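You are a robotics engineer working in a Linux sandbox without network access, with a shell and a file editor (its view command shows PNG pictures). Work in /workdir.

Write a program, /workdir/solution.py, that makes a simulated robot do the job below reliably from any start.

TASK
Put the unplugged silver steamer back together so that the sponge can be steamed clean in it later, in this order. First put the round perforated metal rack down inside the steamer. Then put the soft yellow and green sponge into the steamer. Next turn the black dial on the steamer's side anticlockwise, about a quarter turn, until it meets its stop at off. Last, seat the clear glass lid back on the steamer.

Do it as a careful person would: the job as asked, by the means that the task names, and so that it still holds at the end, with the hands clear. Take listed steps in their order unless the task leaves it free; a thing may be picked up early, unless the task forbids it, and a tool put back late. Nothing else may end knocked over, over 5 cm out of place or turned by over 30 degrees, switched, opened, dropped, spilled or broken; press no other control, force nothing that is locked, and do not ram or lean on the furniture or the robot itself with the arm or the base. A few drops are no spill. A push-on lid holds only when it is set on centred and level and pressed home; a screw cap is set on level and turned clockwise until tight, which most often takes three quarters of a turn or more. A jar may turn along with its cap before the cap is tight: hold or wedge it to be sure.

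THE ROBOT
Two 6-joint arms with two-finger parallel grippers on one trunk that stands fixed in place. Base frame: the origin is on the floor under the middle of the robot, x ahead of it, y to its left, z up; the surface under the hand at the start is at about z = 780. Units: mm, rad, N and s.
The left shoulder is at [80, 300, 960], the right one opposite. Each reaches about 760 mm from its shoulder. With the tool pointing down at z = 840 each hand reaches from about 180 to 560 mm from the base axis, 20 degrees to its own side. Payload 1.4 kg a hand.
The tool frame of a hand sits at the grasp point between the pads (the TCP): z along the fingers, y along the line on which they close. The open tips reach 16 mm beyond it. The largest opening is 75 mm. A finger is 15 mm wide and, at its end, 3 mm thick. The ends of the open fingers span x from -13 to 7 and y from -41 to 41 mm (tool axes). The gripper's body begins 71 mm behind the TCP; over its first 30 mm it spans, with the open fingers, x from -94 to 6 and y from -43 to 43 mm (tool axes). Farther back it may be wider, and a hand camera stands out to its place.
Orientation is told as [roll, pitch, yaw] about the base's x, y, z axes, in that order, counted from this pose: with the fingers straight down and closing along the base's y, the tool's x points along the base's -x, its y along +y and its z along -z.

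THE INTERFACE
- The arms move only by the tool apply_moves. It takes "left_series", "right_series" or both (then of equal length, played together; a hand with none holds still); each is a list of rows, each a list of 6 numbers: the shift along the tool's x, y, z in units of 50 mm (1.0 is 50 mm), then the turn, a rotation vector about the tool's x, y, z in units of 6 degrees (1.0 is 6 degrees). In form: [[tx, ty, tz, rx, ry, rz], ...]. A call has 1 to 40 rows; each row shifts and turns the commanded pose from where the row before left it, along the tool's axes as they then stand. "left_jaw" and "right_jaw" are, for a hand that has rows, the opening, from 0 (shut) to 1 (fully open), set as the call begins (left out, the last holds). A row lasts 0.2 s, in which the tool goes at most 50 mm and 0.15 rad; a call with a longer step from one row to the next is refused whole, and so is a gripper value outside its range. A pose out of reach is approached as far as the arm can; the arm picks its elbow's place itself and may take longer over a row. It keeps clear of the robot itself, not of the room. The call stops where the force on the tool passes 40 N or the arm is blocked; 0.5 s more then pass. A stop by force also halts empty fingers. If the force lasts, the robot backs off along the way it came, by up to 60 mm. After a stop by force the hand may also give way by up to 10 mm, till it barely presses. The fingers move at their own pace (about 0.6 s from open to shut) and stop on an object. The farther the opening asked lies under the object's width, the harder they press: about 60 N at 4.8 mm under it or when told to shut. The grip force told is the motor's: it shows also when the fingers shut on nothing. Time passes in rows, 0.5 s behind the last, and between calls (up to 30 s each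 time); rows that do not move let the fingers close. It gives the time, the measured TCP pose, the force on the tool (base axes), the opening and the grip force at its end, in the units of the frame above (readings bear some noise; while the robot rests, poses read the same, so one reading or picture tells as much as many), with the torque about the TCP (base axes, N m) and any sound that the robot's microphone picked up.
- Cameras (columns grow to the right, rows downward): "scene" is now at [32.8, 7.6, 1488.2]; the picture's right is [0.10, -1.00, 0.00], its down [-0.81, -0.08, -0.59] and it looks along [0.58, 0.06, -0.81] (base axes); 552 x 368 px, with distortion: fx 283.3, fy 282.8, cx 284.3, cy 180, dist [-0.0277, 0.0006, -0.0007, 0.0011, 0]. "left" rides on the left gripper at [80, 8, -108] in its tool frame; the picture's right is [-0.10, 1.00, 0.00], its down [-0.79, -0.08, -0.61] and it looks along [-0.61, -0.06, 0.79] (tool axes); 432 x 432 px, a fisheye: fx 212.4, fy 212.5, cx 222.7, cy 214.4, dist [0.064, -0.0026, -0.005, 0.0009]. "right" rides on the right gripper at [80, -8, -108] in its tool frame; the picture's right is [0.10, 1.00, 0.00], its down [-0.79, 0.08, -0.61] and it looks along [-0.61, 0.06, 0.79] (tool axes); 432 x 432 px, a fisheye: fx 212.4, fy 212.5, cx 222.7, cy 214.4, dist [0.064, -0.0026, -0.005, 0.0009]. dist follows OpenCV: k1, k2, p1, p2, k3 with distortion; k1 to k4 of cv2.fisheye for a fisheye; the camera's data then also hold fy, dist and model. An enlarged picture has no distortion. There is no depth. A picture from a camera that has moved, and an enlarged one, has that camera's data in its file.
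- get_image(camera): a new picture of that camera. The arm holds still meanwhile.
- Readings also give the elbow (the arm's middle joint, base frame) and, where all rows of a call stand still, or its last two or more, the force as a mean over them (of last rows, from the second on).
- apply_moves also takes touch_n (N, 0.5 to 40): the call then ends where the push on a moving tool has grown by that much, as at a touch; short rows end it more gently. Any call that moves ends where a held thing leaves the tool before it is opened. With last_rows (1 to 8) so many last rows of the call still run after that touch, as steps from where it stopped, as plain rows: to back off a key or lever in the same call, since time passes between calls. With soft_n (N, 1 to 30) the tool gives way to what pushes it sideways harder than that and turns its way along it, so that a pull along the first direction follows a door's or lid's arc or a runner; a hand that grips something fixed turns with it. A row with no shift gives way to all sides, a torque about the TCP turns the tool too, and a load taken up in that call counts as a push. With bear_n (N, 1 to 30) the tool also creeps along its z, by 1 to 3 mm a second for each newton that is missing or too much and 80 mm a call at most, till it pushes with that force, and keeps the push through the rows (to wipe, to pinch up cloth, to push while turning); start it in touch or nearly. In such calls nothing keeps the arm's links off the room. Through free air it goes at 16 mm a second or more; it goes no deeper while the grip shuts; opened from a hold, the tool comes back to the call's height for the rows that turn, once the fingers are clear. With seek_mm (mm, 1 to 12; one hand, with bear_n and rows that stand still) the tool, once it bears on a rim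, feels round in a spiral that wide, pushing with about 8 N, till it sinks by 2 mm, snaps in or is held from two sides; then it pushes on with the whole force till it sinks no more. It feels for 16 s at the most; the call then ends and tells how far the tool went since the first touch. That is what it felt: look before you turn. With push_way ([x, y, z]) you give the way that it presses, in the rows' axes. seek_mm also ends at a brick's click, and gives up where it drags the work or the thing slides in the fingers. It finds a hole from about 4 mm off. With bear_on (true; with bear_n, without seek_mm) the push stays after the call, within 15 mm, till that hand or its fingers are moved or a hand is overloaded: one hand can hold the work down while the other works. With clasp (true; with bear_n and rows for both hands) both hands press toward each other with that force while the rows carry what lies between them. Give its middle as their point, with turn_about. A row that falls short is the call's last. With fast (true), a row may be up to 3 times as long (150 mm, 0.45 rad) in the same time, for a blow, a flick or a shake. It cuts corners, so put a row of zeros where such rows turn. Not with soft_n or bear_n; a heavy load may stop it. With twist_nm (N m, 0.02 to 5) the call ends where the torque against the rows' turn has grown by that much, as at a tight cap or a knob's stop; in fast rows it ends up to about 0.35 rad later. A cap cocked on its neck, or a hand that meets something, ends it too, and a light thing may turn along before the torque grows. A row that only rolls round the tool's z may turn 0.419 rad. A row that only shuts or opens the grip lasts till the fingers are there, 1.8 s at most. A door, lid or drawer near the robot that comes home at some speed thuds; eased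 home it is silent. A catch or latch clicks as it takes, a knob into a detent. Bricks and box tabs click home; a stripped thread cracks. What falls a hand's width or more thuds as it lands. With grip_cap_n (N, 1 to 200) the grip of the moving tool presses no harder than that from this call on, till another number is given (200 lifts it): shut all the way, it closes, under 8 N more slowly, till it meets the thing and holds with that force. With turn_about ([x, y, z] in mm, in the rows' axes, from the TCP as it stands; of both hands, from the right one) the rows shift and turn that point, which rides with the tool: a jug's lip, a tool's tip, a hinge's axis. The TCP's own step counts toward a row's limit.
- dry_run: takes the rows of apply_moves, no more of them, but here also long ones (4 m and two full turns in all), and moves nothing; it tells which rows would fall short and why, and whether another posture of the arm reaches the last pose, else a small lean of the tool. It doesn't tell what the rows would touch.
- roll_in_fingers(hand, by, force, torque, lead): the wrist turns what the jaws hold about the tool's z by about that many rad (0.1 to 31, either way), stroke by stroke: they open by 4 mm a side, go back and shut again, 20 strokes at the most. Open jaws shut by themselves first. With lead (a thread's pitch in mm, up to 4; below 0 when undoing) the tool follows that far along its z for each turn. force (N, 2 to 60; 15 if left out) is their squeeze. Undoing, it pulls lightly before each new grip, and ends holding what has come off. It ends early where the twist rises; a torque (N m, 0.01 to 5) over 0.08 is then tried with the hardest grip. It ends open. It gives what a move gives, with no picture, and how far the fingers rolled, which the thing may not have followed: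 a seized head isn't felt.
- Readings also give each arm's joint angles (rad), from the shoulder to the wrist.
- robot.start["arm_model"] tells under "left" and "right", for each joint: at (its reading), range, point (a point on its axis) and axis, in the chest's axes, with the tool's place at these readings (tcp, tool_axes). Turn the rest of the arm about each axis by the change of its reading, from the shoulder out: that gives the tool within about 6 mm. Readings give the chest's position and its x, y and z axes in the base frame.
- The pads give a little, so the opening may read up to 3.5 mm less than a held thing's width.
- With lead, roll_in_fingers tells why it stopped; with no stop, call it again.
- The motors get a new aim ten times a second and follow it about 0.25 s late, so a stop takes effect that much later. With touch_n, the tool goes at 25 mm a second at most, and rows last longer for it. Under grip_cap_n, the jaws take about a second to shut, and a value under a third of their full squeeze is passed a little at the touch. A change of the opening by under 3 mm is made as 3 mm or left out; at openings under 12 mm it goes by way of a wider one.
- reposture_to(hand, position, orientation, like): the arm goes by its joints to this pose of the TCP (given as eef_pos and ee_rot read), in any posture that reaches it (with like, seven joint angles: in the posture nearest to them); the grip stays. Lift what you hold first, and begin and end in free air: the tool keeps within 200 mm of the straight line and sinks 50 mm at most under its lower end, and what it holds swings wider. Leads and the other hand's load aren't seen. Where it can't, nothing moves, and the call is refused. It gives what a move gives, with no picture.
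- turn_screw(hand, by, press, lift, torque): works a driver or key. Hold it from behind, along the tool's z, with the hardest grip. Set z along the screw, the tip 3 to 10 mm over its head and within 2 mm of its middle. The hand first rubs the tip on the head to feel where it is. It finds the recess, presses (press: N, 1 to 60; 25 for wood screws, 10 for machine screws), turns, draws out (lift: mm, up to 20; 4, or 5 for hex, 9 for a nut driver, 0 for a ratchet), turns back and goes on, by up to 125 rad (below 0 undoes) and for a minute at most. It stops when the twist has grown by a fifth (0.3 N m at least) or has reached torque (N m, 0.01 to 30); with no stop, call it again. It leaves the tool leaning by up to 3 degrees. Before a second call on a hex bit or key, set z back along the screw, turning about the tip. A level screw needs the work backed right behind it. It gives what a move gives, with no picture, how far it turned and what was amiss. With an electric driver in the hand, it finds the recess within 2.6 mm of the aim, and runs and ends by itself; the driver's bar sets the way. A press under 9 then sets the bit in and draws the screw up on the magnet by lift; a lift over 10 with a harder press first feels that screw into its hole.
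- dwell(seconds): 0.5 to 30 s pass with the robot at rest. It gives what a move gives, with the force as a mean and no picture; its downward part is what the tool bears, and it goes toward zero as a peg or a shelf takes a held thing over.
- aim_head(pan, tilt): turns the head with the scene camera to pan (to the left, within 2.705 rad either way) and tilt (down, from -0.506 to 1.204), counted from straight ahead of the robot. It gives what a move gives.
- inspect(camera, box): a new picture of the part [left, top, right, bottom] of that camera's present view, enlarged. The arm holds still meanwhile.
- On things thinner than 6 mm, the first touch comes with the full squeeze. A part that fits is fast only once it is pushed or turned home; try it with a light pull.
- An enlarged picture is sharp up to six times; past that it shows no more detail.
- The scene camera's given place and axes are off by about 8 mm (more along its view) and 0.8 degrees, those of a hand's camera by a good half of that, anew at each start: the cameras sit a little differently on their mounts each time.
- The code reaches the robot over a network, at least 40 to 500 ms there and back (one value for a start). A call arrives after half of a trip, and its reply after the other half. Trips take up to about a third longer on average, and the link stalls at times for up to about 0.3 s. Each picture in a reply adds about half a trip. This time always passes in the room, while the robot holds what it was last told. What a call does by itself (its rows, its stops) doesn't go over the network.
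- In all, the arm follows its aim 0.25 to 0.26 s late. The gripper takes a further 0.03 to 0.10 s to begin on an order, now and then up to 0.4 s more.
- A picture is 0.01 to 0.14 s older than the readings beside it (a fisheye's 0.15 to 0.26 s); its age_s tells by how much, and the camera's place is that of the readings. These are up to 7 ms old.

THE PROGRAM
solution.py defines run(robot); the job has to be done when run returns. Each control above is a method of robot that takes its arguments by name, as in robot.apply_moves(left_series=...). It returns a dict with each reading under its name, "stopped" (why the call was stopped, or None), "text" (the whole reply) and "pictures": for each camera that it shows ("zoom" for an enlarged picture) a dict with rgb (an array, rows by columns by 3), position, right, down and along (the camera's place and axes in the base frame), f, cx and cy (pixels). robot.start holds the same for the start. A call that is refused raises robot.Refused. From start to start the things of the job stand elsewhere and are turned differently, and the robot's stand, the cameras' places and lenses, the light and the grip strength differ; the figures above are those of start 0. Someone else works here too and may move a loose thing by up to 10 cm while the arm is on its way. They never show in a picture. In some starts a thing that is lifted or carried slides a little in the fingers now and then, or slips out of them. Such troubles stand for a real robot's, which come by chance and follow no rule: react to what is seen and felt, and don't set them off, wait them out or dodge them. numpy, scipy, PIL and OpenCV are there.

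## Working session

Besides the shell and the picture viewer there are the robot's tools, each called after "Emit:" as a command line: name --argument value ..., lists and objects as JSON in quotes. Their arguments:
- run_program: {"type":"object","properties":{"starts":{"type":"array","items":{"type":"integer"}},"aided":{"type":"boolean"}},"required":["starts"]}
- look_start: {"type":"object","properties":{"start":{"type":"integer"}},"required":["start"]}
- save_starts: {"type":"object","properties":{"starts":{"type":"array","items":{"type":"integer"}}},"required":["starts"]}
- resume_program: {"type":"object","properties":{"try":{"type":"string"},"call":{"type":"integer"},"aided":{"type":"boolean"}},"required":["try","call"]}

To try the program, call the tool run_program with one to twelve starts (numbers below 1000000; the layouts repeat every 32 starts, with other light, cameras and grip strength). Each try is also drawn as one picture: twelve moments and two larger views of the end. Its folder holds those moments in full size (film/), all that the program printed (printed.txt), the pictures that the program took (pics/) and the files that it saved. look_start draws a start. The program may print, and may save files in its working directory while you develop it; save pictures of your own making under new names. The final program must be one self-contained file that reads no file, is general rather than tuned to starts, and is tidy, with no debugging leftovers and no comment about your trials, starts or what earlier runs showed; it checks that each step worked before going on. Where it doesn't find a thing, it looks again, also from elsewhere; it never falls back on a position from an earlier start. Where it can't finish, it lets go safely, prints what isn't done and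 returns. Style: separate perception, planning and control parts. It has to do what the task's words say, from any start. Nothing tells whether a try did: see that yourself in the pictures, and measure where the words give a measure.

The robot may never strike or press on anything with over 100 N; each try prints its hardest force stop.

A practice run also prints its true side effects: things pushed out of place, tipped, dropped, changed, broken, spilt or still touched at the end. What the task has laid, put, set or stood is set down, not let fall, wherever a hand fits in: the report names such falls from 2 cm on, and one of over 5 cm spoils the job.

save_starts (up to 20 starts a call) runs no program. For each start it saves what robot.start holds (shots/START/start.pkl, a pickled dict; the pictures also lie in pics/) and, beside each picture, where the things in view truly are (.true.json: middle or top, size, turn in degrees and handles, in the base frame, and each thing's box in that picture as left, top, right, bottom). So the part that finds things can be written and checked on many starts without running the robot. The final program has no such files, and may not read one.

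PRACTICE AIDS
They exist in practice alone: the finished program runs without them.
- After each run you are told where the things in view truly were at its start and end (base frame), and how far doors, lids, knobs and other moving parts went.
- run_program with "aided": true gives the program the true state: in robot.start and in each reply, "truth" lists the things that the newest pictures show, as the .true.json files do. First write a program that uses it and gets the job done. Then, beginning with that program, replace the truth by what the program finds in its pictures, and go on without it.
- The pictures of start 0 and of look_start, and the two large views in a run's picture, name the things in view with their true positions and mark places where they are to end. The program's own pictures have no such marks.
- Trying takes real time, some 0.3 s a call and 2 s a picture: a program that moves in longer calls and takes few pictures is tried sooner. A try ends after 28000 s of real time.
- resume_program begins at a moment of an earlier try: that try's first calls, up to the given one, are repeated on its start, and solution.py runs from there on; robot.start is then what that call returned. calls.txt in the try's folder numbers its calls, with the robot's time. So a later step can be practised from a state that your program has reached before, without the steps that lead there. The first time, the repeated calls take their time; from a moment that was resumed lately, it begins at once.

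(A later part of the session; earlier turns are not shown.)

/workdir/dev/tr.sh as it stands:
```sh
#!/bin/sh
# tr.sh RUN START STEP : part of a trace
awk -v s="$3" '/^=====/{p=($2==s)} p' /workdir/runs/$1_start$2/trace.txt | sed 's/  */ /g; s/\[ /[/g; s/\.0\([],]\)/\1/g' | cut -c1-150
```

View /workdir/dev/v.png

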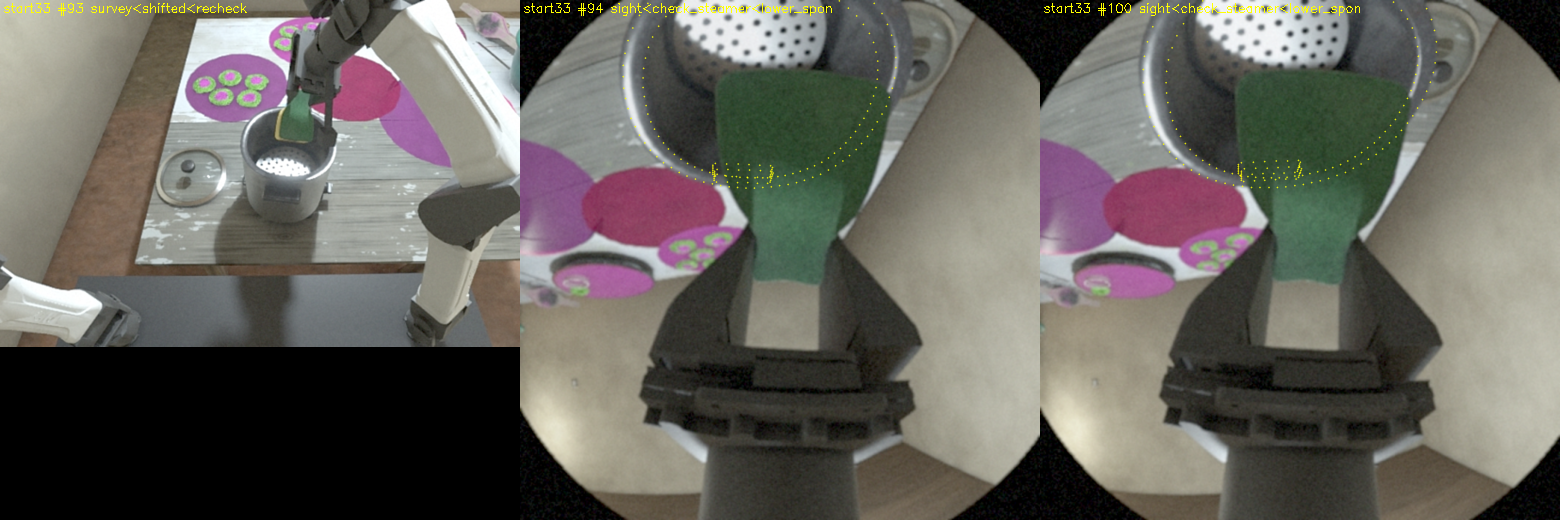

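```bash
cd /workdir; cat src/b_see.py src/b_things.py
```

```text
# ---------------------------------------------------------------- perception

class View:
    """A picture with its camera, and maps of its edges."""

    def __init__(self, picture, correction=np.eye(4)):
        self.data = picture
        self.camera = correction @ frame(picture['position'], np.c_[picture['right'], picture['down'], picture['along']])
        self.colour = np.asarray(picture['rgb'], np.float32) / 255
        self.brightness = self.colour.mean(2)
        red, green, blue = np.moveaxis(cv2.GaussianBlur(self.colour, (0, 0), 1.0), 2, 0)
        total = red + green + blue + 0.03
        self.spongy = np.clip(np.minimum(green - blue, 2 * green - 1.3 * red) / total, 0, 0.2) * 5
        self.pale = np.minimum(np.minimum(red, green), blue) ** 0.5
        self.edges, self.fields = self.find_edges(), {}

    def project(self, points):
        x, y, z = np.moveaxis((points - origin(self.camera)) @ self.camera[:3, :3], -1, 0)
        lens, k = self.data.get('model'), self.data.get('dist')
        if lens == 'fisheye':
            r = np.hypot(x, y) + 1e-9
            angle = np.minimum(np.arctan2(r, z), 1.6)
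            scale = angle * np.polyval([*k[::-1], 1], angle ** 2) / r
            x, y = x * scale, y * scale
        else:
            x, y = x / np.maximum(z, 1), y / np.maximum(z, 1)
            if k is not None:
                r2 = np.minimum(x * x + y * y, 4)
                scale = np.polyval([k[4], k[1], k[0], 1], r2) + 2 * (k[2] * y + k[3] * x)
                x, y = x * scale + k[3] * r2, y * scale + k[2] * r2
        f = self.data['f']
        return np.stack([self.data['cx'] + f * x, self.data['cy'] + self.data.get('fy', f) * y], -1).astype(np.float32)

    def sample(self, image, points):
        pixels = self.project(points)
        return cv2.remap(image, pixels[..., 0], pixels[..., 1], cv2.INTER_LINEAR)

    def contrast(self, image, frames, inside, around):
        """For each frame: how much higher an image reads at some of its points than at others."""
        return self.sample(image, place(frames, inside)).mean(-1) - self.sample(image, place(frames, around)).mean(-1)

    def pixels_per_mm(self, point):
        return self.data['f'] / norm(point - origin(self.camera))

    def find_edges(self):
        """Thin edges, each as the doubled angle of its normal, weighted by how far it stands out of the grain."""
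        image = cv2.GaussianBlur(np.sqrt(self.colour + 0.01), (0, 0), 0.9)
        gx, gy = cv2.Sobel(image, -1, 1, 0) / 8, cv2.Sobel(image, -1, 0, 1) / 8
        doubled = ((gx + 1j * gy) ** 2).mean(2)
        strength = np.sqrt(np.abs(doubled))
        gradient = np.sqrt(doubled) * 3e4
        thin = cv2.Canny(gradient.real.astype(np.int16), gradient.imag.astype(np.int16), 1, 1, L2gradient=True) > 0
        grain = 3 * np.median(strength[self.brightness > 0.02]) + 0.002
        doubled *= thin / (strength ** 2 + grain ** 2)
        return np.dstack([doubled.real, doubled.imag]).astype(np.float32)

    def on_edges(self, pixels, normals, blur):
        """About 1 where the picture has an edge through a pixel and square to its normal, about 0 elsewhere."""
        if blur not in self.fields:
            near, around = (cv2.GaussianBlur(self.edges, (0, 0), width) for width in (blur, 3 * blur + 3))
            self.fields[blur] = (near - around) * (3.4 * blur)
        field = cv2.remap(self.fields[blur], pixels[..., 0], pixels[..., 1], cv2.INTER_LINEAR)
        x, y = np.moveaxis(normals, -1, 0)
        return np.clip(field[..., 0] * (x * x - y * y) + field[..., 1] * 2 * x * y, -0.3, 1)

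    def trace(self, frames, outline):
        """For each frame and each stroke of an outline: its pixel, its normal in the picture, whether it shows."""
        start, end = (self.project(place(frames, outline[:, i])) for i in (0, 1))
        eye = ((origin(self.camera) - origin(frames))[:, None] @ frames[:, :3, :3])[:, 0]
        shows = eye @ outline[:, 2].T >= (outline[:, 0] * outline[:, 2]).sum(1)
        return start, (unit(end - start)[..., ::-1] * [1, -1]).astype(np.float32), shows

    def support(self, frames, outline, blur):
        """For each frame: the share of the outline's visible strokes that lie on edges."""
        pixels, normals, shows = self.trace(frames, outline)
        return (self.on_edges(pixels, normals, blur) * shows).sum(-1) / np.maximum(shows.sum(-1), 1)


def strokes(points, directions):
    """An outline: short strokes along the edges of a thing, each as its two ends and the side it is seen from."""
    return np.stack([points, points + 0.5 * unit(directions), 0 * points], 1)


def seen_from(side, outline):
    return np.stack(np.broadcast_arrays(outline[:, 0], outline[:, 1], side), 1)


def seen_from_inside(outline):
    return seen_from(-unit(outline[:, 0] * [1, 1, 0]), outline)


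def ring(radius, height=0.0, count=72, centre=(0, 0, 0), phase=0.0, bulge=0.0):
    """A ring about z; it may bulge toward four corners, as the rims of the steamer and of its lid do."""
    def at(angles):
        return heading(angles) * (radius - bulge * np.cos(4 * angles))[:, None] + Z * height + centre
    angles = np.arange(count) * 2 * math.pi / count + phase
    return strokes(at(angles), at(angles + 0.01) - at(angles - 0.01))


def segment(a, b, count=8):
    return strokes(np.linspace(a, b, count), np.subtract(b, a))


def rectangle(half_x, half_y, centre, rounding=0.0, count=8):
    x, y = X * half_x, Y * half_y
    sides = [(y * side, x - X * rounding) for side in (-1, 1)] + [(x * side, y - Y * rounding) for side in (-1, 1)]
    return np.vstack([segment(centre + middle - half, centre + middle + half, count) for middle, half in sides])


def disc(radius, height=0.0, count=40):
    """Points spread evenly over a disc."""
    index = np.arange(count)
    return heading(index * 2.4) * radius * np.sqrt((index[:, None] + 0.5) / count) + Z * height


def peaks(view, frames, scores, spacing, count):
    """The best frames that lie at least so many pixels from each other."""
    pixels, scores, best = view.project(origin(frames)), scores.copy(), []
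    for _ in range(count):
        index = np.argmax(scores)
        best.append(frames[index])
        scores[norm(pixels - pixels[index]) < spacing] = -np.inf
    return best


def fit(view, outline, guess, reach, depth, turn, cue=None, blurs=(4.0, 2.8, 2.0, 1.3), count=500):
    """Draws an outline onto the picture's edges from many starts at once; returns the best frame and its support.

    The starts lie around the guess: within reach across the line of sight, depth along it, turn about its own axes.
    """
    sight = unit(origin(guess) - origin(view.camera))
    across = unit(np.cross(sight, axis(view.camera, 1)))
    shifts = np.array([across * reach, np.cross(sight, across) * reach, sight * depth])

    def frames(x):
        return moved(guess, x[..., :3] @ shifts, (x[..., 3:] * turn) @ guess[:3, :3].T)

    points = place(guess, outline[:, 0])[:, None]
    lens = view.project(points + np.eye(3)) - view.project(points)
    x = np.random.default_rng(0).uniform(-1, 1, (count, 6))
    for blur in blurs:
        for _ in range(4):
            T = frames(x)
            pixels, normals, shows = view.trace(T, outline)
            behind, ahead = (np.maximum(view.on_edges(pixels + side * blur * normals, normals, blur), 0) * shows
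                             for side in (-0.5, 0.5))
            way = normals[..., :1] * lens[..., 0] + normals[..., 1:] * lens[..., 1]
            lever = place(T, outline[:, 0]) - origin(T)[:, None]
            J = np.dstack([way @ shifts.T, np.cross(lever, way) @ guess[:3, :3] * turn])
            stiffness = (J.transpose(0, 2, 1) * (ahead + behind)[:, None] / 2) @ J + 6 * np.eye(6)
            pull = (blur * (ahead - behind)[:, None] @ J)[:, 0] - 3 * x
            x = np.clip(x + np.linalg.solve(stiffness, pull[..., None])[..., 0], -2, 2)
        scores = view.support(frames(x), outline, blur) - 0.004 * norm(x) ** 2
        x = x[np.argsort(-scores if cue is None else -scores - cue(view, frames(x)))[:len(x) // 3 + 4]]
    return frames(x[0]), float(view.support(frames(x[:1]), outline, blurs[-1])[0])


def sponge_outline():
    """The far edges of the green top, and on the near sides the seam under the green and the lower edge."""
    parts = []
    for out, along, reach, half in ((X, Y, 46.5, 24), (-X, Y, 46.5, 24), (Y, X, 31.5, 39), (-Y, X, 31.5, 39)):
        for side, middle in ((-out, out * 1.5 + Z * 15.7), (out, Z * 10.4), (out, -out * 0.7 - Z * 14.5)):
            middle = middle + out * reach
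            parts.append(seen_from(side, segment(middle - along * half, middle + along * half, 10)))
    return np.vstack(parts)


RACK_EDGE = ring(RACK_RADIUS, count=90)
HOLE_CENTRES = np.vstack([heading(np.arange(count) * 2 * math.pi / count - rad(17.2)) * radius
                          for count, radius in ((6, 18), (12, 34), (18, 50), (24, 66))])
RACK_HOLES = np.vstack([ring(4, count=4, centre=centre, phase=i) for i, centre in enumerate(HOLE_CENTRES)])
STEAMER_RIM = np.vstack([ring(107.7, -0.6, bulge=1.5), ring(93.1, -1.7, bulge=1.5)])
STEAMER_HANDLES = np.vstack([seen_from(Y * side + Z * 0.6, rectangle(half, 11, np.array([0, reach * side, height]), 3, 6))
                             for side in (-1, 1) for half, reach, height in ((34.5, 119.5, -30), (36.5, 123, -43))])
FINGER_OUTLINE_OFFSET = np.array([1.2, -0.8, -3.3])
LID_RIM = np.vstack([ring(106.6, 13, bulge=1.5), ring(94.2, 16.7, phase=0.04, bulge=1.5),
                     seen_from_inside(ring(87, 6.5, 48, bulge=1.5))])
LID_OUTLINE = np.vstack([LID_RIM, ring(22, 56, 36)])
DIAL_OUTLINE = np.vstack([ring(35.5, -13, 60), ring(15.5, count=30), rectangle(16.2, 4.6, Z * 10, 1.5),
                          *(segment([7, y, 10], [16, y, 10], 10) for y in (-1.2, 1.2))])


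def dark_inside(view, frames):
    return -view.contrast(view.pale, frames, disc(80), ring(101, count=24)[:, 0])


def pale_plate(view, frames):
    return view.contrast(view.pale, frames, disc(76), ring(92, count=24)[:, 0])


def dark_knob(view, frames):
    return -view.contrast(view.pale, frames, disc(17, 56, 12), ring(36, 56, 16)[:, 0])


def white_pointer(view, frames):
    stripe = np.linspace([8, 0, 10], [15, 0, 10], 4)
    return view.contrast(view.pale, frames, stripe, np.vstack([stripe + 3 * Y, stripe - 3 * Y]))


def sponge_colour(view, frames):
    return 0.5 * view.contrast(view.spongy, frames, disc(1, count=24) * [44, 28, 0] + Z * 15, ring(68, 5, 16)[:, 0])


class Shape:
    """How a thing looks: a coarse outline to find it by, a fine one to measure it by, and a cue of its shades.

    The fine outline repeats with the period; the coarse one is tried at so many turns within it.
    """

    def __init__(self, coarse, fine, cue, period, turns=1):
        self.coarse, self.fine, self.cue, self.period, self.turns = coarse, fine, cue, period, turns

    def candidates(self, view, height, count=3):
        """The likeliest places of the thing anywhere on the table."""
        x, y = np.meshgrid(np.arange(150.0, 800, 6), np.arange(-600.0, 600, 6))
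        frames = frame(np.c_[x.ravel(), y.ravel(), np.full(x.size, height)])
        likely = frames[np.argsort(-self.cue(view, frames))[:1500], None]
        likely = (likely @ turns_about_z(self.period, self.turns)).reshape(-1, 4, 4)
        return peaks(view, likely, view.support(likely, self.coarse, 1.6) + self.cue(view, likely), 15, count)

    def measure(self, view, guess, reach, lean, depth=14.0, turned=False):
        """The thing's frame near a guess and its support; with turned, the guess says nothing of its turn."""
        starts = guess @ turns_about_z(self.period, self.turns if turned else 1)
        T = max((fit(view, self.coarse, T, reach, depth, [lean, lean, 0.15], count=300) for T in starts), key=lambda found: found[1])[0]
        if turned:
            frames = T @ turns_about_z(self.period, round(self.period / rad(1.5)))
            T = frames[np.argmax(view.support(frames, self.fine, 2.0))]
        return fit(view, self.fine, T, 2.0, depth / 2, [lean / 2, lean / 2, 0.06], None, (2.8, 2.0, 1.3), 60)


SHAPES = {'steamer': Shape(STEAMER_RIM, np.vstack([STEAMER_RIM, STEAMER_HANDLES]), dark_inside, math.pi, 6),
          'rack': Shape(RACK_EDGE, np.vstack([RACK_EDGE, RACK_HOLES]), pale_plate, math.pi / 3),
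          'sponge': Shape(sponge_outline(), sponge_outline(), sponge_colour, math.pi, 10),
          'lid': Shape(LID_OUTLINE, LID_OUTLINE, dark_knob, math.pi / 2, 3),
          'dial': Shape(DIAL_OUTLINE, DIAL_OUTLINE, None, math.pi),
          'held lid': Shape(LID_RIM, LID_RIM, None, math.pi / 2, 3)}


def finger_outline(opening):
    edges = (((7, 2.2, 14), (7, 7.4, -14), 10), ((7, 11.3, -22), (7, 23, -52), 10),
             ((-9.1, 0, 14), (-27.7, 0, -12), 6), ((7, 0.3, 15.8), (7, 2.2, 15.8), 2))
    return np.vstack([segment((a + Y * opening / 2) * [1, side, 1], (b + Y * opening / 2) * [1, side, 1], count)
                      for side in (-1, 1) for a, b, count in edges])


def mount_error(view, tool, opening):
    """The shift, in tool axes, from where a hand camera is said to sit to where its own fingers show it to be."""
    seen, support = fit(view, finger_outline(opening), tool, 6.0, 6.0, 0.0)
    return FINGER_OUTLINE_OFFSET - origin(np.linalg.inv(tool) @ seen), support


def levelling(camera, rack):
    """The correction of the scene camera that makes the rack, as it was seen, stand level on the table."""
    turn = rotation(np.cross(axis(rack, 2), Z))
    sight = turn @ (origin(rack) - origin(camera))
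    way = unit(sight) - Z
    shift = way * (RESTING_Z['rack'] - origin(camera)[2] - sight[2]) / way[2]
    return frame(origin(camera) + shift, turn) @ frame(-origin(camera))


def upright(T, height):
    return frame(origin(T) * [1, 1, 0] + Z * height, rotation(Z * azimuth(axis(T, 0))))


def legs_shown(view, rack):
    """How well a view from the side shows legs where the rack's frame has them."""
    legs = np.vstack([segment(out * 56 - Z * 12, out * 47 - Z * 52, 14) for out in heading(np.arange(3) * 2 * math.pi / 3)])
    across = unit(np.cross(origin(rack) - origin(view.camera), Z))
    shifts = np.arange(-7.0, 7.1, 0.5)[:, None] * across
    return float(np.max(sum(view.support(moved(rack, shifts + across * side), legs, 1.5) for side in (-2.2, 2.2))) / 2)


def rack_inside(view, steamer):
    """The rack's frame in the steamer, at any lean that it can rest at, found by its holes; and its support."""
    middle = origin(steamer) - Z * (POT_DEPTH - RACK_HEIGHT - 2)
    scale, shade = view.pixels_per_mm(middle), np.log(view.brightness + 0.02)
    spots = np.tanh(12 * (cv2.GaussianBlur(shade, (0, 0), 5.5 * scale) - cv2.GaussianBlur(shade, (0, 0), 2.4 * scale)))

    def on_holes(view, frames):
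        return view.sample(spots, place(frames, HOLE_CENTRES)).mean(-1)

    leans = [heading(way) * lean for lean in np.radians(np.arange(0, 57, 7))
             for way in np.linspace(0, 2 * math.pi, 1 + int(45 * lean), endpoint=False)]
    span = np.arange(-21, 22, 3.5)
    shifts = np.array([[x, y, 0] for x in span for y in span])
    starts = []
    for lean in leans:
        near = shifts[norm(shifts) < 9 + 18 * norm(lean)]
        frames = (frame(middle + near, rotation(lean))[:, None] @ turns_about_z(math.pi / 3, 15)).reshape(-1, 4, 4)
        scores = on_holes(view, frames)
        starts.append((scores.max(), frames[np.argmax(scores)]))
    starts.sort(key=lambda start: -start[0])
    fits = [fit(view, SHAPES['rack'].fine, T, 3.0, 10.0, [0.08, 0.08, 0.05], on_holes, (2.0, 1.3, 1.3), 60) for _, T in starts[:8]]
    return max(fits, key=lambda fit: fit[1])


def sponge_inside(view, steamer):
    """How much of the sponge's colour shows on the rack in the steamer, in areas of the sponge's face."""
    plate = steamer @ frame(-Z * (POT_DEPTH - RACK_HEIGHT - SPONGE_HALF[2]))
    share = (view.sample(view.spongy, place(plate[None], disc(85, count=600))) > 0.4).mean()
    return float(share * math.pi * 85 ** 2 / (4 * SPONGE_HALF[0] * SPONGE_HALF[1]))


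def dial_turn(view, dial):
    """The turn of the dial's pointer anticlockwise from level, judged against the zero mark; and its support."""
    fits = [fit(view, DIAL_OUTLINE, dial @ spin(turn), 40.0, 20.0, [0.14, 0.14, 0.14], white_pointer)
            for turn in np.radians(range(-15, 106, 15))]
    bar, support = max(fits, key=lambda found: found[1] + white_pointer(view, found[0][None])[0])
    turns = azimuth(axis(np.linalg.inv(dial) @ bar, 0)) + np.radians(range(-9, 10))
    zero = np.array([0, 27.7, -13])
    digit, beside = zero + ring(1, count=12)[:, 0] * [1.4, 2.3, 0], zero + np.outer([-3.2, 0, 3.2], X)
    return turns[np.argmax(view.contrast(view.pale, bar @ spin(-turns), digit, beside))], support
```

```bash
cd /workdir/dev; for r in ../runs/02[59]*; do ./tr.sh $(basename $r | cut -c1-3) $(basename $r | cut -c10-) put_rack | grep -A1 -E "go<(level_rack|look_inside)" | grep -E "fit|go<" | sed -E 's/.*check_steamer ([0-9.]+) .* off/  \1 off/; s/ lag.*//; s/^ [0-9]+ //' | head -4 | tr '\n' '|'; echo; done
```

```text
l go<look_inside [449 -8 1069][3 64 163]|  0.55 off [17. 16. -2.] [2. -0. 0.]|l go<level_rack [493 -21 1070][-27 62 -109]|  0.42 off [3. -8. -2.] [-1. 5. 3.]|
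l go<look_inside [464 -9 1065][3 64 162]|  0.47 off [-2. 4. 8.] [-0. -3. 3.]|l go<level_rack [497 -16 1073][-34 61 -104]|  0.56 off [4. 4. -2.] [0. 1. -1.]|
l go<look_inside [453 -8 1067][4 65 163]|  0.48 off [5. -7. 6.] [3. -2. -3.]|l go<level_rack [498 -21 1075][-41 60 -123]|  0.52 off [-1. 8. -4.] [-1. 1. -1.]|
l go<look_inside [443 -7 1071][4 65 164]|  0.45 off [7. -3. -12.] [3. 1. -5.]|l go<level_rack [481 -20 1073][-31 63 -113]|  0.42 off [2. -1. 5.] [-3. 2. -1.]|
l go<look_inside [447 -7 1070][3 65 163]|  0.43 off [-4. -13. 8.] [-3. -2. 2.]|l go<level_rack [480 -15 1077][-39 65 -111]|  0.54 off [8. 3. 7.] [-0. -0. -1.]|
l go<look_inside [466 -17 1073][-1 62 157]|  0.43 off [-9. -22. 17.] [-2. -5. -1.]|r go<look_inside [455 9 1071][-3 63 -162]|  0.50 off [6. -6. -1.] [-6. 1. -0.]|
l go<look_inside [447 10 1071][5 65 164]|  0.45 off [-4. -8. 9.] [-4. -1. 1.]|l go<level_rack [487 0 1070][-28 69 -109]|  0.44 off [3. -1. 4.] [0. -0. 3.]|
l go<look_inside [458 -13 1067][2 64 161]|  0.50 off [9. -5. 1.] [-0. -1. -1.]|r go<look_inside [460 2 1067][-5 64 -163]|  0.52 off [9. 11. 9.] [-2. -2. 1.]|
l go<look_inside [381 -43 1073][-3 66 166]|  0.44 off [-6. 16. -6.] [-0. -0. 4.]|r go<look_inside [384 -35 1077][-8 68 -172]|  0.41 off [-2. -5. -5.] [-2. 2. -1.]|
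l go<look_inside [462 2 1067][4 64 163]|  0.46 off [5. 9. -5.] [2. 2. 0.]|l go<level_rack [493 -10 1073][-30 62 -113]|  0.49 off [3. -9. 1.] [-2. 1. 2.]|
l go<look_inside [448 42 1072][11 66 167]|  0.47 off [2. -5. 2.] [-1. -2. -2.]|l go<level_rack [489 34 1076][-22 70 -106]|  0.38 off [3. 0. 3.] [-1. 2. 1.]|
l go<look_inside [428 -63 1066][-5 63 160]|  0.47 off [-8. -4. 10.] [-4. -2. -2.]|r go<look_inside [433 -51 1076][-12 67 -169]|  0.46 off [2. -6. -9.] [-5. 2. 2.]|
l go<look_inside [480 -22 1060][1 62 159]|  0.54 off [3. -6. -1.] [-1. 1. -5.]|l go<level_rack [527 -39 1073][-29 55 -111]|  0.39 off [-0. -1. 3.] [-1. 1. 3.]|
l go<look_inside [463 -17 1063][3 64 162]|  0.49 off [16. -7. 11.] [-1. -3. -2.]|l go<level_rack [521 -14 1076][-37 58 112]|  0.45 off [2. 1. 1.] [2. 0. 1.]|
l go<look_inside [450 -21 1069][1 64 162]|  0.51 off [-5. 0. 15.] [-5. -3. 2.]|r go<look_inside [453 -6 1069][-6 65 -164]|  0.56 off [5. 7. -6.] [-4. 1. 1.]|
l go<look_inside [456 -15 1068][0 63 160]|  0.46 off [-4. -18. 22.] [-3. -5. -0.]|r go<look_inside [454 4 1070][-3 64 -163]|  0.54 off [11. 1. -3.] [-6. 0. 1.]|
```

```bash
cd /workdir/dev; ./tr.sh 029 87 put_rack | sed -n '12,62p' | grep -v "TRUE dial\|TRUE rack\|TRUE lid\|TRUE sponge"; echo; ./tr.sh 029 87 return_steamer | grep -v "TRUE dial\|TRUE rack\|TRUE lid\|TRUE sponge" | sed -n '14,62p'
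```

```text
 26 r grasp_rim<carry_steamer [628 -80 1006][1 34 0] lag [-1 -1 2] 0.2 sag [0 0 0 0 0 0] F [-1 1 1] op 52.0
 27 l jaw grip<grasp_rim [622 118 1006][1 46 0] op 16.9
 28 r jaw grip<grasp_rim [629 -79 1006][1 34 0] op 17.4
 TRUE steamer c [625, 25, 900] y -91.0 t 0
 29 l both [621 118 1011][1 47 1] lag [0 -1 12] 2 V 4.0 err 43 Fz -8 op 16.9
 29 r both [629 -79 1009][2 34 0] lag [-1 -1 13] 2 V 4.0 err 50 Fz -8 op 17.4
 TRUE steamer c [624, 25, 900] y -91.0 t 0
 30 l both [621 118 1012][1 47 1] lag [0 0 11] 2 V 4.7 err 48 Fz 0 op 16.9
 30 r both [629 -79 1009][2 35 0] lag [0 -1 12] 2 V 5.3 err 61 Fz -9 op 17.4
 TRUE steamer c [623, 25, 900] y -91.0 t 0
 31 l both [620 117 1012][0 47 1] lag [1 0 11] 2 V 4.9 err 50 Fz -0 op 16.9
 31 r both [628 -80 1010][2 35 0] lag [0 0 12] 2 V 6.5 err 72 Fz -11 op 17.4
 TRUE steamer c [623, 24, 900] y -91.0 t 0
 32 l both [619 117 1011][0 47 1] lag [2 1 11] 2 V 4.9 err 50 Fz -1 op 16.9
 32 r both [627 -80 1010][2 35 0] lag [1 0 12] 2 V 7.5 err 81 Fz -11 op 17.4
 TRUE steamer c [604, 22, 901] y -91.0 t 0
 33 l both [599 113 1011][0 48 0] lag [-1 3 12] 2 V 4.9 err 56 Fz -1 op 16.9
 33 r both [606 -80 1010][2 36 -1] lag [0 -1 12] 2 V 7.5 err 81 Fz -6 op 17.2
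 TRUE steamer c [603, 22, 901] y -91.0 t 0
 34 l both [597 113 1010][0 48 0] lag [0 3 13] 2 V 4.3 err 50 Fz -3 op 16.9
 34 r both [604 -80 1010][2 36 -1] lag [1 -1 12] 2 V 7.6 err 80 Fz -6 op 17.2
 TRUE steamer c [580, 20, 901] y -92.0 t 1
 35 l both [576 110 1010][-1 49 0] lag [-2 3 14] 2 V 4.2 err 49 Fz -0 op 16.9
 35 r both [581 -83 1010][1 38 -1] lag [1 0 12] 2 V 7.7 err 80 Fz -7 op 16.9
 TRUE steamer c [554, 18, 901] y -92.0 t 1
 36 l both [550 109 1009][-1 51 0] lag [0 3 14] 3 V 4.3 err 49 Fz -1 op 16.9
 36 r both [555 -85 1011][1 39 -1] lag [3 0 12] 3 V 7.9 err 78 Fz -6 op 16.9
 TRUE steamer c [544, 16, 900] y -92.0 t 0
 !! 37 stopped in row 5 (right hand): the held thing left the tool; the commanded pose is now the measured one [('stopped in row 5 (right hand)', 'the
 37 l both [538 108 1054][0 44 -2] lag [0 0 0] 0 V 4.3 err 0 Fz -0 op 0.0
 37 r both [553 -84 1089][1 27 4] lag [0 0 0] 0 V 8.2 err 0 Fz 0 op 0.0
 38 l both [539 108 1038][1 44 -2] lag [0 0 0] 0 V 4.3 err 0 Fz 2 op 0.0
 38 r both [554 -84 1073][0 28 4] lag [0 0 0] 0 V 8.2 err 2 Fz 1 op 0.0
 39 l both [538 107 1038][1 44 -2] lag [0 0 0] 0 V 4.3 err 1 Fz 3 op 0.0
 39 r both [553 -84 1073][0 28 4] lag [0 0 1] 0 V 8.2 err 1 Fz -3 op 0.0
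 40 l jaw let_go<release_rim [538 108 1037][1 44 -2] op 51.5
 41 l leave<release_rim [489 106 1122][0 44 -2] lag [0 1 0] 0.3 sag [0 0 0 0 0 0] F [7 -4 6] op 51.5
 42 r jaw let_go<release_rim [554 -84 1073][0 28 4] op 52.5
 43 r leave<release_rim [493 -84 1139][1 27 4] lag [-1 -1 2] 0.1 sag [0 0 0 0 0 0] F [3 1 0] op 52.5
 44 l go<rest [233 626 1009][61 60 0] lag [0 1 1] 0.4 sag [0 0 0 0 0 0] F [2 3 3] op 51.5
 46 r go<rest [233 -624 1008][-62 60 0] lag [0 -3 2] 0.4 sag [0 0 0 0 0 0] F [0 2 -2] op 52.5
PRINT put_rack: a move fell short: stopped in row 5 (right hand): the held thing left the tool; the commanded pose is now the measured one

 186 l both [486 98 1011][2 48 1] lag [3 -1 12] 2 V 4.0 err 42 Fz -8 op 16.4
 186 r both [490 -99 1008][1 36 0] lag [6 1 14] 3 V 4.0 err 50 Fz -8 op 16.9
 TRUE steamer c [488, 2, 901] y -93.0 t 0
 187 l both [486 98 1011][2 48 1] lag [3 0 11] 2 V 5.0 err 49 Fz -8 op 16.4
 187 r both [489 -99 1009][1 36 0] lag [6 1 14] 3 V 5.4 err 60 Fz -12 op 16.9
 TRUE steamer c [488, 2, 901] y -93.0 t 1
 188 l both [485 98 1011][2 48 1] lag [4 0 11] 2 V 5.3 err 52 Fz -9 op 16.4
 188 r both [489 -100 1010][1 36 0] lag [7 2 13] 3 V 6.7 err 70 Fz -12 op 16.9
 TRUE steamer c [487, 1, 901] y -93.0 t 1
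 189 l both [485 98 1011][2 49 1] lag [4 0 11] 2 V 5.5 err 53 Fz -12 op 16.4
 189 r both [488 -100 1010][1 36 0] lag [7 2 12] 3 V 7.7 err 77 Fz -14 op 16.9
 TRUE steamer c [507, 1, 902] y -93.0 t 1
 190 l both [505 100 1011][2 49 0] lag [10 1 12] 3 V 5.5 err 53 Fz -12 op 16.4
 190 r both [509 -98 1012][1 37 -1] lag [13 4 10] 4 V 8.0 err 73 Fz -12 op 16.9
 TRUE steamer c [531, 4, 902] y -92.0 t 1
 191 l both [528 104 1011][2 49 0] lag [12 1 11] 3 V 5.6 err 55 Fz -11 op 16.4
 191 r both [534 -94 1013][1 37 -1] lag [15 4 9] 5 V 8.4 err 80 Fz -12 op 16.9
 TRUE steamer c [556, 9, 902] y -92.0 t 1
 192 l both [553 109 1012][3 48 0] lag [13 0 10] 3 V 5.6 err 56 Fz -12 op 16.4
 192 r both [561 -90 1012][2 36 -1] lag [15 3 10] 5 V 8.3 err 81 Fz -11 op 16.9
 TRUE steamer c [570, 8, 901] y -89.0 t 1
 !! 193 stopped in row 6 (left hand): the held thing left the tool; the commanded pose is now the measured one [('stopped in row 6 (left hand)', 'the 
 193 l both [596 110 1064][-1 38 -5] lag [0 0 0] 0 V 5.5 err 0 Fz 1 op 0.0
 193 r both [575 -87 1010][5 38 -2] lag [1 0 0] 0 V 7.9 err 0 Fz 1 op 16.9
 TRUE steamer c [570, 6, 900] y -89.0 t 0
 194 l both [597 110 1044][0 39 -4] lag [-1 0 3] 0 V 5.5 err 5 Fz 3 op 0.0
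 194 r both [576 -90 1007][6 37 -1] lag [0 2 -13] 1 V 7.9 err 20 Fz 8 op 16.6
 TRUE steamer c [571, 6, 900] y -89.0 t 0
 195 l both [596 110 1042][0 40 -4] lag [1 0 3] 0 V 5.5 err 4 Fz -3 op 0.0
 195 r both [576 -90 1007][6 38 -1] lag [0 1 -1] 0 V 7.9 err 7 Fz 2 op 16.6
 TRUE steamer c [570, 6, 900] y -89.0 t 0
 196 l jaw let_go<release_rim [597 110 1042][0 39 -4] op 52.0
 TRUE steamer c [571, 6, 900] y -89.0 t 0
 197 l leave<release_rim [544 110 1119][0 39 -4] lag [-2 1 5] 0.7 sag [0 0 0 0 0 0] F [0 0 -2] op 52.0
 TRUE steamer c [570, 6, 900] y -89.0 t 0
 198 r jaw let_go<release_rim [581 -89 1009][5 36 -1] op 51.7
 199 r leave<release_rim [525 -92 1085][5 36 -2] lag [-4 -3 -1] 1.6 sag [0 0 0 0 0 0] F [-1 -2 -4] op 51.7
 200 l go<rest [231 625 1009][62 60 0] lag [3 2 1] 0.5 sag [0 0 0 0 0 0] F [2 3 0] op 52.0
 202 r go<rest [236 -620 1001][-59 59 4] lag [-2 -7 9] 2.1 sag [0 0 0 0 0 0] F [2 -3 1] op 51.7
PRINT return_steamer: a move fell short: stopped in row 6 (left hand): the held thing left the tool; the commanded pose is now the measured one
 205 fit steamer measure<find 0.57 [568.8 -1.5 1020.5] yaw -180 tilt 0.5 high 63 off [-1. -2. 1.] [1. 0. -90.]
 206 l go<grasp_rim [514 96 1090][1 42 0] lag [1 -1 0] 0.4 sag [0 0 0 0 0 0] F [-3 2 -2] op 52.0
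 207 fit steamer sight<check_steamer 0.57 [571.2 -11.2 1052.4] yaw -177 tilt 6.9 high -16 off [2. -10. 32.] [-2. -7. 3.]
 208 r go<grasp_rim [518 -99 1088][1 38 0] lag [-1 -2 0] 0.5 sag [0 0 0 0 0 0] F [-4 -3 -4] op 51.7
 209 fit steamer sight<check_steamer 0.60 [570.8 -5.6 997.9] yaw -179 tilt 6.2 high -130 off [2. -4. -22.] [-5. 4. 0.]
 211 l grasp_rim<carry_steamer [546 97 1043][1 46 0] lag [1 -1 -1] 0.4 sag [0 0 0 0 0 0] F [-1 0 2] op 52.0
 212 l grasp_rim<carry_steamer [565 98 1009][2 47 0] lag [1 -1 -1] 0.2 sag [0 0 0 0 0 0] F [0 -1 2] op 52.0
 213 r grasp_rim<carry_steamer [547 -101 1038][2 34 0] lag [1 0 0] 0.4 sag [0 0 0 0 0 0] F [-1 0 2] op 51.7
 214 r grasp_rim<carry_steamer [570 -100 1008][2 34 0] lag [1 0 0] 0.3 sag [0 0 0 0 0 0] F [-5 -2 -2] op 51.7
```

```bash
cd /workdir/dev; ./tr.sh 029 87 put_lid | sed -n '121,175p'; echo; ./tr.sh 029 35 put_lid | head -24
```

```text
 332 l settle<seat_lid [589 11 1128][-30 26 0] lag [-1 0 -7] 1.1 sag [0 -1 -2 -3 0 0] F [-6 4 -7] op 38.7
 TRUE lid c [592, 24, 1071] y -67.0 t 14
 333 l settle<seat_lid [595 7 1123][-30 25 0] lag [-7 5 -2] 1.6 sag [0 -1 -1 -3 0 0] F [9 -4 4] op 38.5
 334 fit held lid measure<weigh 0.41 [595.7 10.7 1038.3] yaw -64 tilt 14.4 high -41 off [-2. 3. -10.] [2. 1. -14.]
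 TRUE dial c [489, 15, 832] n 209.9
 TRUE lid c [589, 15, 1066] y -73.0 t 10
 335 l bring_to<seat_lid [591 -4 1110][-33 26 4] lag [-1 8 -10] 2.5 sag [0 -1 -1 -3 0 0] F [-12 7 -10] op 38.5
 TRUE lid c [591, 14, 1061] y -72.0 t 6
 336 l settle<seat_lid [596 -3 1105][-33 25 4] lag [-6 8 -5] 2.8 sag [0 -1 0 -1 0 0] F [8 -7 4] op 38.5
 TRUE lid c [588, 16, 1068] y -73.0 t 11
 337 l settle<seat_lid [590 1 1113][-32 26 4] lag [0 3 -13] 2.3 sag [-1 -2 0 1 1 -1] F [9 -7 2] op 38.2
 338 fit held lid measure<weigh 0.39 [590.7 4.1 1034.3] yaw -73 tilt 11.6 high -39 off [-4. -3. -1.] [1. 2. -4.]
 TRUE lid c [588, 13, 1063] y -75.0 t 8
 339 l bring_to<seat_lid [589 -6 1108][-34 26 5] lag [1 7 -11] 2.8 sag [-1 -2 0 1 1 -1] F [6 -6 3] op 38.2
 TRUE lid c [589, 12, 1061] y -75.0 t 6
 340 l settle<seat_lid [591 -7 1105][-34 26 5] lag [0 8 -8] 2.7 sag [-1 -2 1 2 2 -2] F [-2 -3 -4] op 38.0
 TRUE lid c [586, 44, 1052] y -71.0 t 4
 341 l settle<seat_lid [593 20 1093][-30 30 9] lag [-2 -18 4] 3.2 sag [-1 -2 2 4 3 -2] F [-6 2 -5] op 37.2
 TRUE dial c [489, 15, 832] n 210.0
 TRUE lid c [585, 43, 1052] y -71.0 t 3
 342 l settle<seat_lid [591 13 1094][-30 30 8] lag [0 -12 2] 3.0 sag [0 -1 1 2 1 0] F [6 -3 5] op 37.2
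 TRUE lid c [587, 40, 1052] y -71.0 t 2
 343 l bring_to<seat_lid [593 11 1094][-31 29 8] lag [0 -12 -10] 2.4 sag [0 -1 1 2 1 0] F [6 -3 5] op 37.2
 344 fit held lid measure<weigh 0.29 [591.5 29.7 1005.4] yaw -83 tilt 5.7 high 42 off [-4. 5. -10.] [7. 4. -9.]
PRINT put_lid: the lid is not to be seen in the fingers
 TRUE lid c [502, 76, 1092] y -67.0 t 6
 345 l leave<rest [510 54 1130][-29 35 3] lag [9 -10 43] 9.4 sag [0 -1 1 2 1 0] F [6 -4 1] op 36.9
 TRUE lid c [223, 557, 964] y 25.0 t 31
 346 l go<rest [221 616 996][66 64 4] lag [13 11 14] 4.6 sag [0 -1 1 2 1 0] F [2 3 -3] op 36.9
 348 fit steamer measure<find 0.55 [601.4 6.7 1021.4] yaw 179 tilt 0.5 high 94 off [1. 1. 1.] [0. 0. -91.]
 TRUE lid c [372, 681, 46] y -112.0 t 143
 !! 349 stopped in row 15 (left hand): the held thing left the tool; the commanded pose is now the measured one [('heard', 'thud, thud'), ('stopped in
 349 l seat_lid<put_lid [227 624 1201][64 48 1] lag [0 1 0] 0.1 sag [0 0 0 0 0 0] F [-1 -1 -1] op 0.0
PRINT put_lid: a move fell short: stopped in row 15 (left hand): the held thing left the tool; the commanded pose is now the measured one
 TRUE lid c [450, 674, 38] y -135.0 t 146
 350 l jaw let_go<recover [226 624 1197][64 49 2] op 70.2
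 TRUE lid c [445, 663, 38] y -134.0 t 145
 351 l go<rest [231 624 1008][62 60 1] lag [3 3 2] 0.7 sag [0 0 0 0 0 0] F [2 3 2] op 70.2
 354 fit lid measure<find 0.06 [194.1 574.2 798.2] yaw 3 tilt 2.5 high 166 off [8. 22. 18.] [1. 2. 33.]
 355 fit lid measure<find 0.06 [157.7 451.4 757.9] yaw 28 tilt 0.9 high -91 off [-10. -17. -22.] [-1. 0. -2.]
 356 fit lid measure<find 0.08 [199. 343.6 771.3] yaw -31 tilt 3.6 high -28 off [1. -10. -9.] [-2. -3. -1.]
 359 fit lid measure<find 0.08 [144.3 -474.3 773.3] yaw -40 tilt 3.8 high -139 off [-6. -6. -7.] [-3. 3. -10.]
 360 fit lid measure<find 0.12 [718.9 -2.7 761.1] yaw 14 tilt 2.2 high 72 off [-25. -15. -19.] [2. -1. 14.]
 361 fit lid measure<find 0.07 [207.8 -318.5 763.2] yaw 5 tilt 0.9 high 90 off [-14. -6. -17.] [1. -0. 35.]
 364 fit lid measure<find 0.07 [194.5 556.6 790.5] yaw -65 tilt 0.9 high -81 off [-4. -13. 11.] [-1. -0. -35.]
 365 fit lid measure<find 0.07 [176.2 464.2 788.9] yaw -5 tilt 1.7 high 61 off [14. -4. 9.] [1. -1. 25.]
 366 fit lid measure<find 0.10 [705.2 -16.3 769.2] yaw -0 tilt 1.2 high -0 off [-27. 20. -11.] [-0. -1. 30.]
 369 fit lid measure<find_lid_on_steamer 0.34 [604.3 8.3 1001.3] yaw -176 tilt 1.5 high 97 off [3. 2. -12.] [2. 0. 5.]
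PRINT put_lid: the lid is not to be seen

===== put_lid
 129 fit lid measure<find 0.65 [474.5 291.2 778.7] yaw -16 tilt 0.2 high 52 off [1. -3. -1.] [0. -0. 14.]
 131 fit steamer measure<find 0.59 [501. 8.3 1020.9] yaw -180 tilt 0.4 high 70 off [-3. 2. 1.] [0. 0. -90.]
 132 l go<pick_lid [434 279 878][11 28 -1] lag [-3 4 5] 1.1 sag [0 0 0 0 0 0] F [0 0 3] op 70.2
 134 fit lid sight<pick_lid 0.30 [466.6 270.2 773.4] yaw -28 tilt 5.9 high -116 off [-8. -21. -7.] [-6. 2. -13.]
 135 l pick_lid<put_lid [443 278 864][14 28 -1] lag [-3 4 4] 1.0 sag [0 0 0 0 0 0] F [-3 0 0] op 70.2
 136 l settle<pick_lid [441 282 869][14 27 0] lag [-1 1 0] 0.5 sag [0 -1 1 0 0 -1] F [3 -1 -2] op 70.2
 137 fit lid sight<pick_lid 0.24 [467.9 286.1 781.5] yaw -27 tilt 2.1 high -176 off [-7. -5. 1.] [-0. 2. -12.]
 138 l pick_lid<put_lid [478 291 838][15 27 0] lag [0 1 -1] 0.2 sag [0 -1 1 0 0 -1] F [-3 -1 3] op 70.2
 TRUE lid c [514, 287, 811] y -108.0 t 0
 139 l jaw grip<pick_lid [477 292 837][15 28 0] op 0.0
PRINT put_lid: the fingers missed the lid
 140 l jaw let_go<recover [480 291 839][15 27 0] op 70.2
 141 l leave<rest [441 298 888][13 21 5] lag [-2 0 -2] 1.0 sag [0 -1 1 0 0 -1] F [2 -2 -2] op 70.2
 142 l go<rest [234 624 998][61 61 -1] lag [-1 3 12] 1.0 sag [0 0 0 0 0 0] F [3 4 0] op 70.2
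 144 fit lid measure<find 0.64 [509.2 294.5 778.7] yaw -18 tilt 0.2 high 71 off [-1. 1. -1.] [0. -0. 12.]
 146 fit steamer measure<find 0.58 [501. 8.3 1020.9] yaw -180 tilt 0.5 high 67 off [-3. 2. 1.] [0. 0. -90.]
 147 l go<pick_lid [471 275 880][20 28 -1] lag [-3 4 3] 1.3 sag [0 0 0 0 0 0] F [0 2 4] op 70.2
 149 fit lid measure<shifted 0.11 [540.2 261.1 798.9] yaw -16 tilt 2.1 high 117 off [7. 27. 19.] [2. 1. 2.]
 150 fit lid sight<pick_lid 0.29 [512.6 284.4 756. ] yaw -29 tilt 7.1 high -175 off [3. -10. -24.] [-1. 7. -11.]
 151 l pick_lid<put_lid [477 278 865][19 27 -1] lag [-2 5 4] 1.2 sag [0 0 0 0 0 0] F [-4 0 1] op 70.2
 152 l settle<pick_lid [475 283 869][19 27 0] lag [-1 0 0] 0.2 sag [0 -1 0 0 0 -1] F [3 -1 -1] op 70.2
 153 fit lid sight<pick_lid 0.28 [506.7 294.7 785.7] yaw -17 tilt 4.7 high -10 off [-3. 0. 6.] [-1. -5. 2.]
 154 l pick_lid<put_lid [514 296 838][24 28 0] lag [-1 0 -1] 0.3 sag [0 -1 0 0 0 -1] F [-4 -1 2] op 70.2
```

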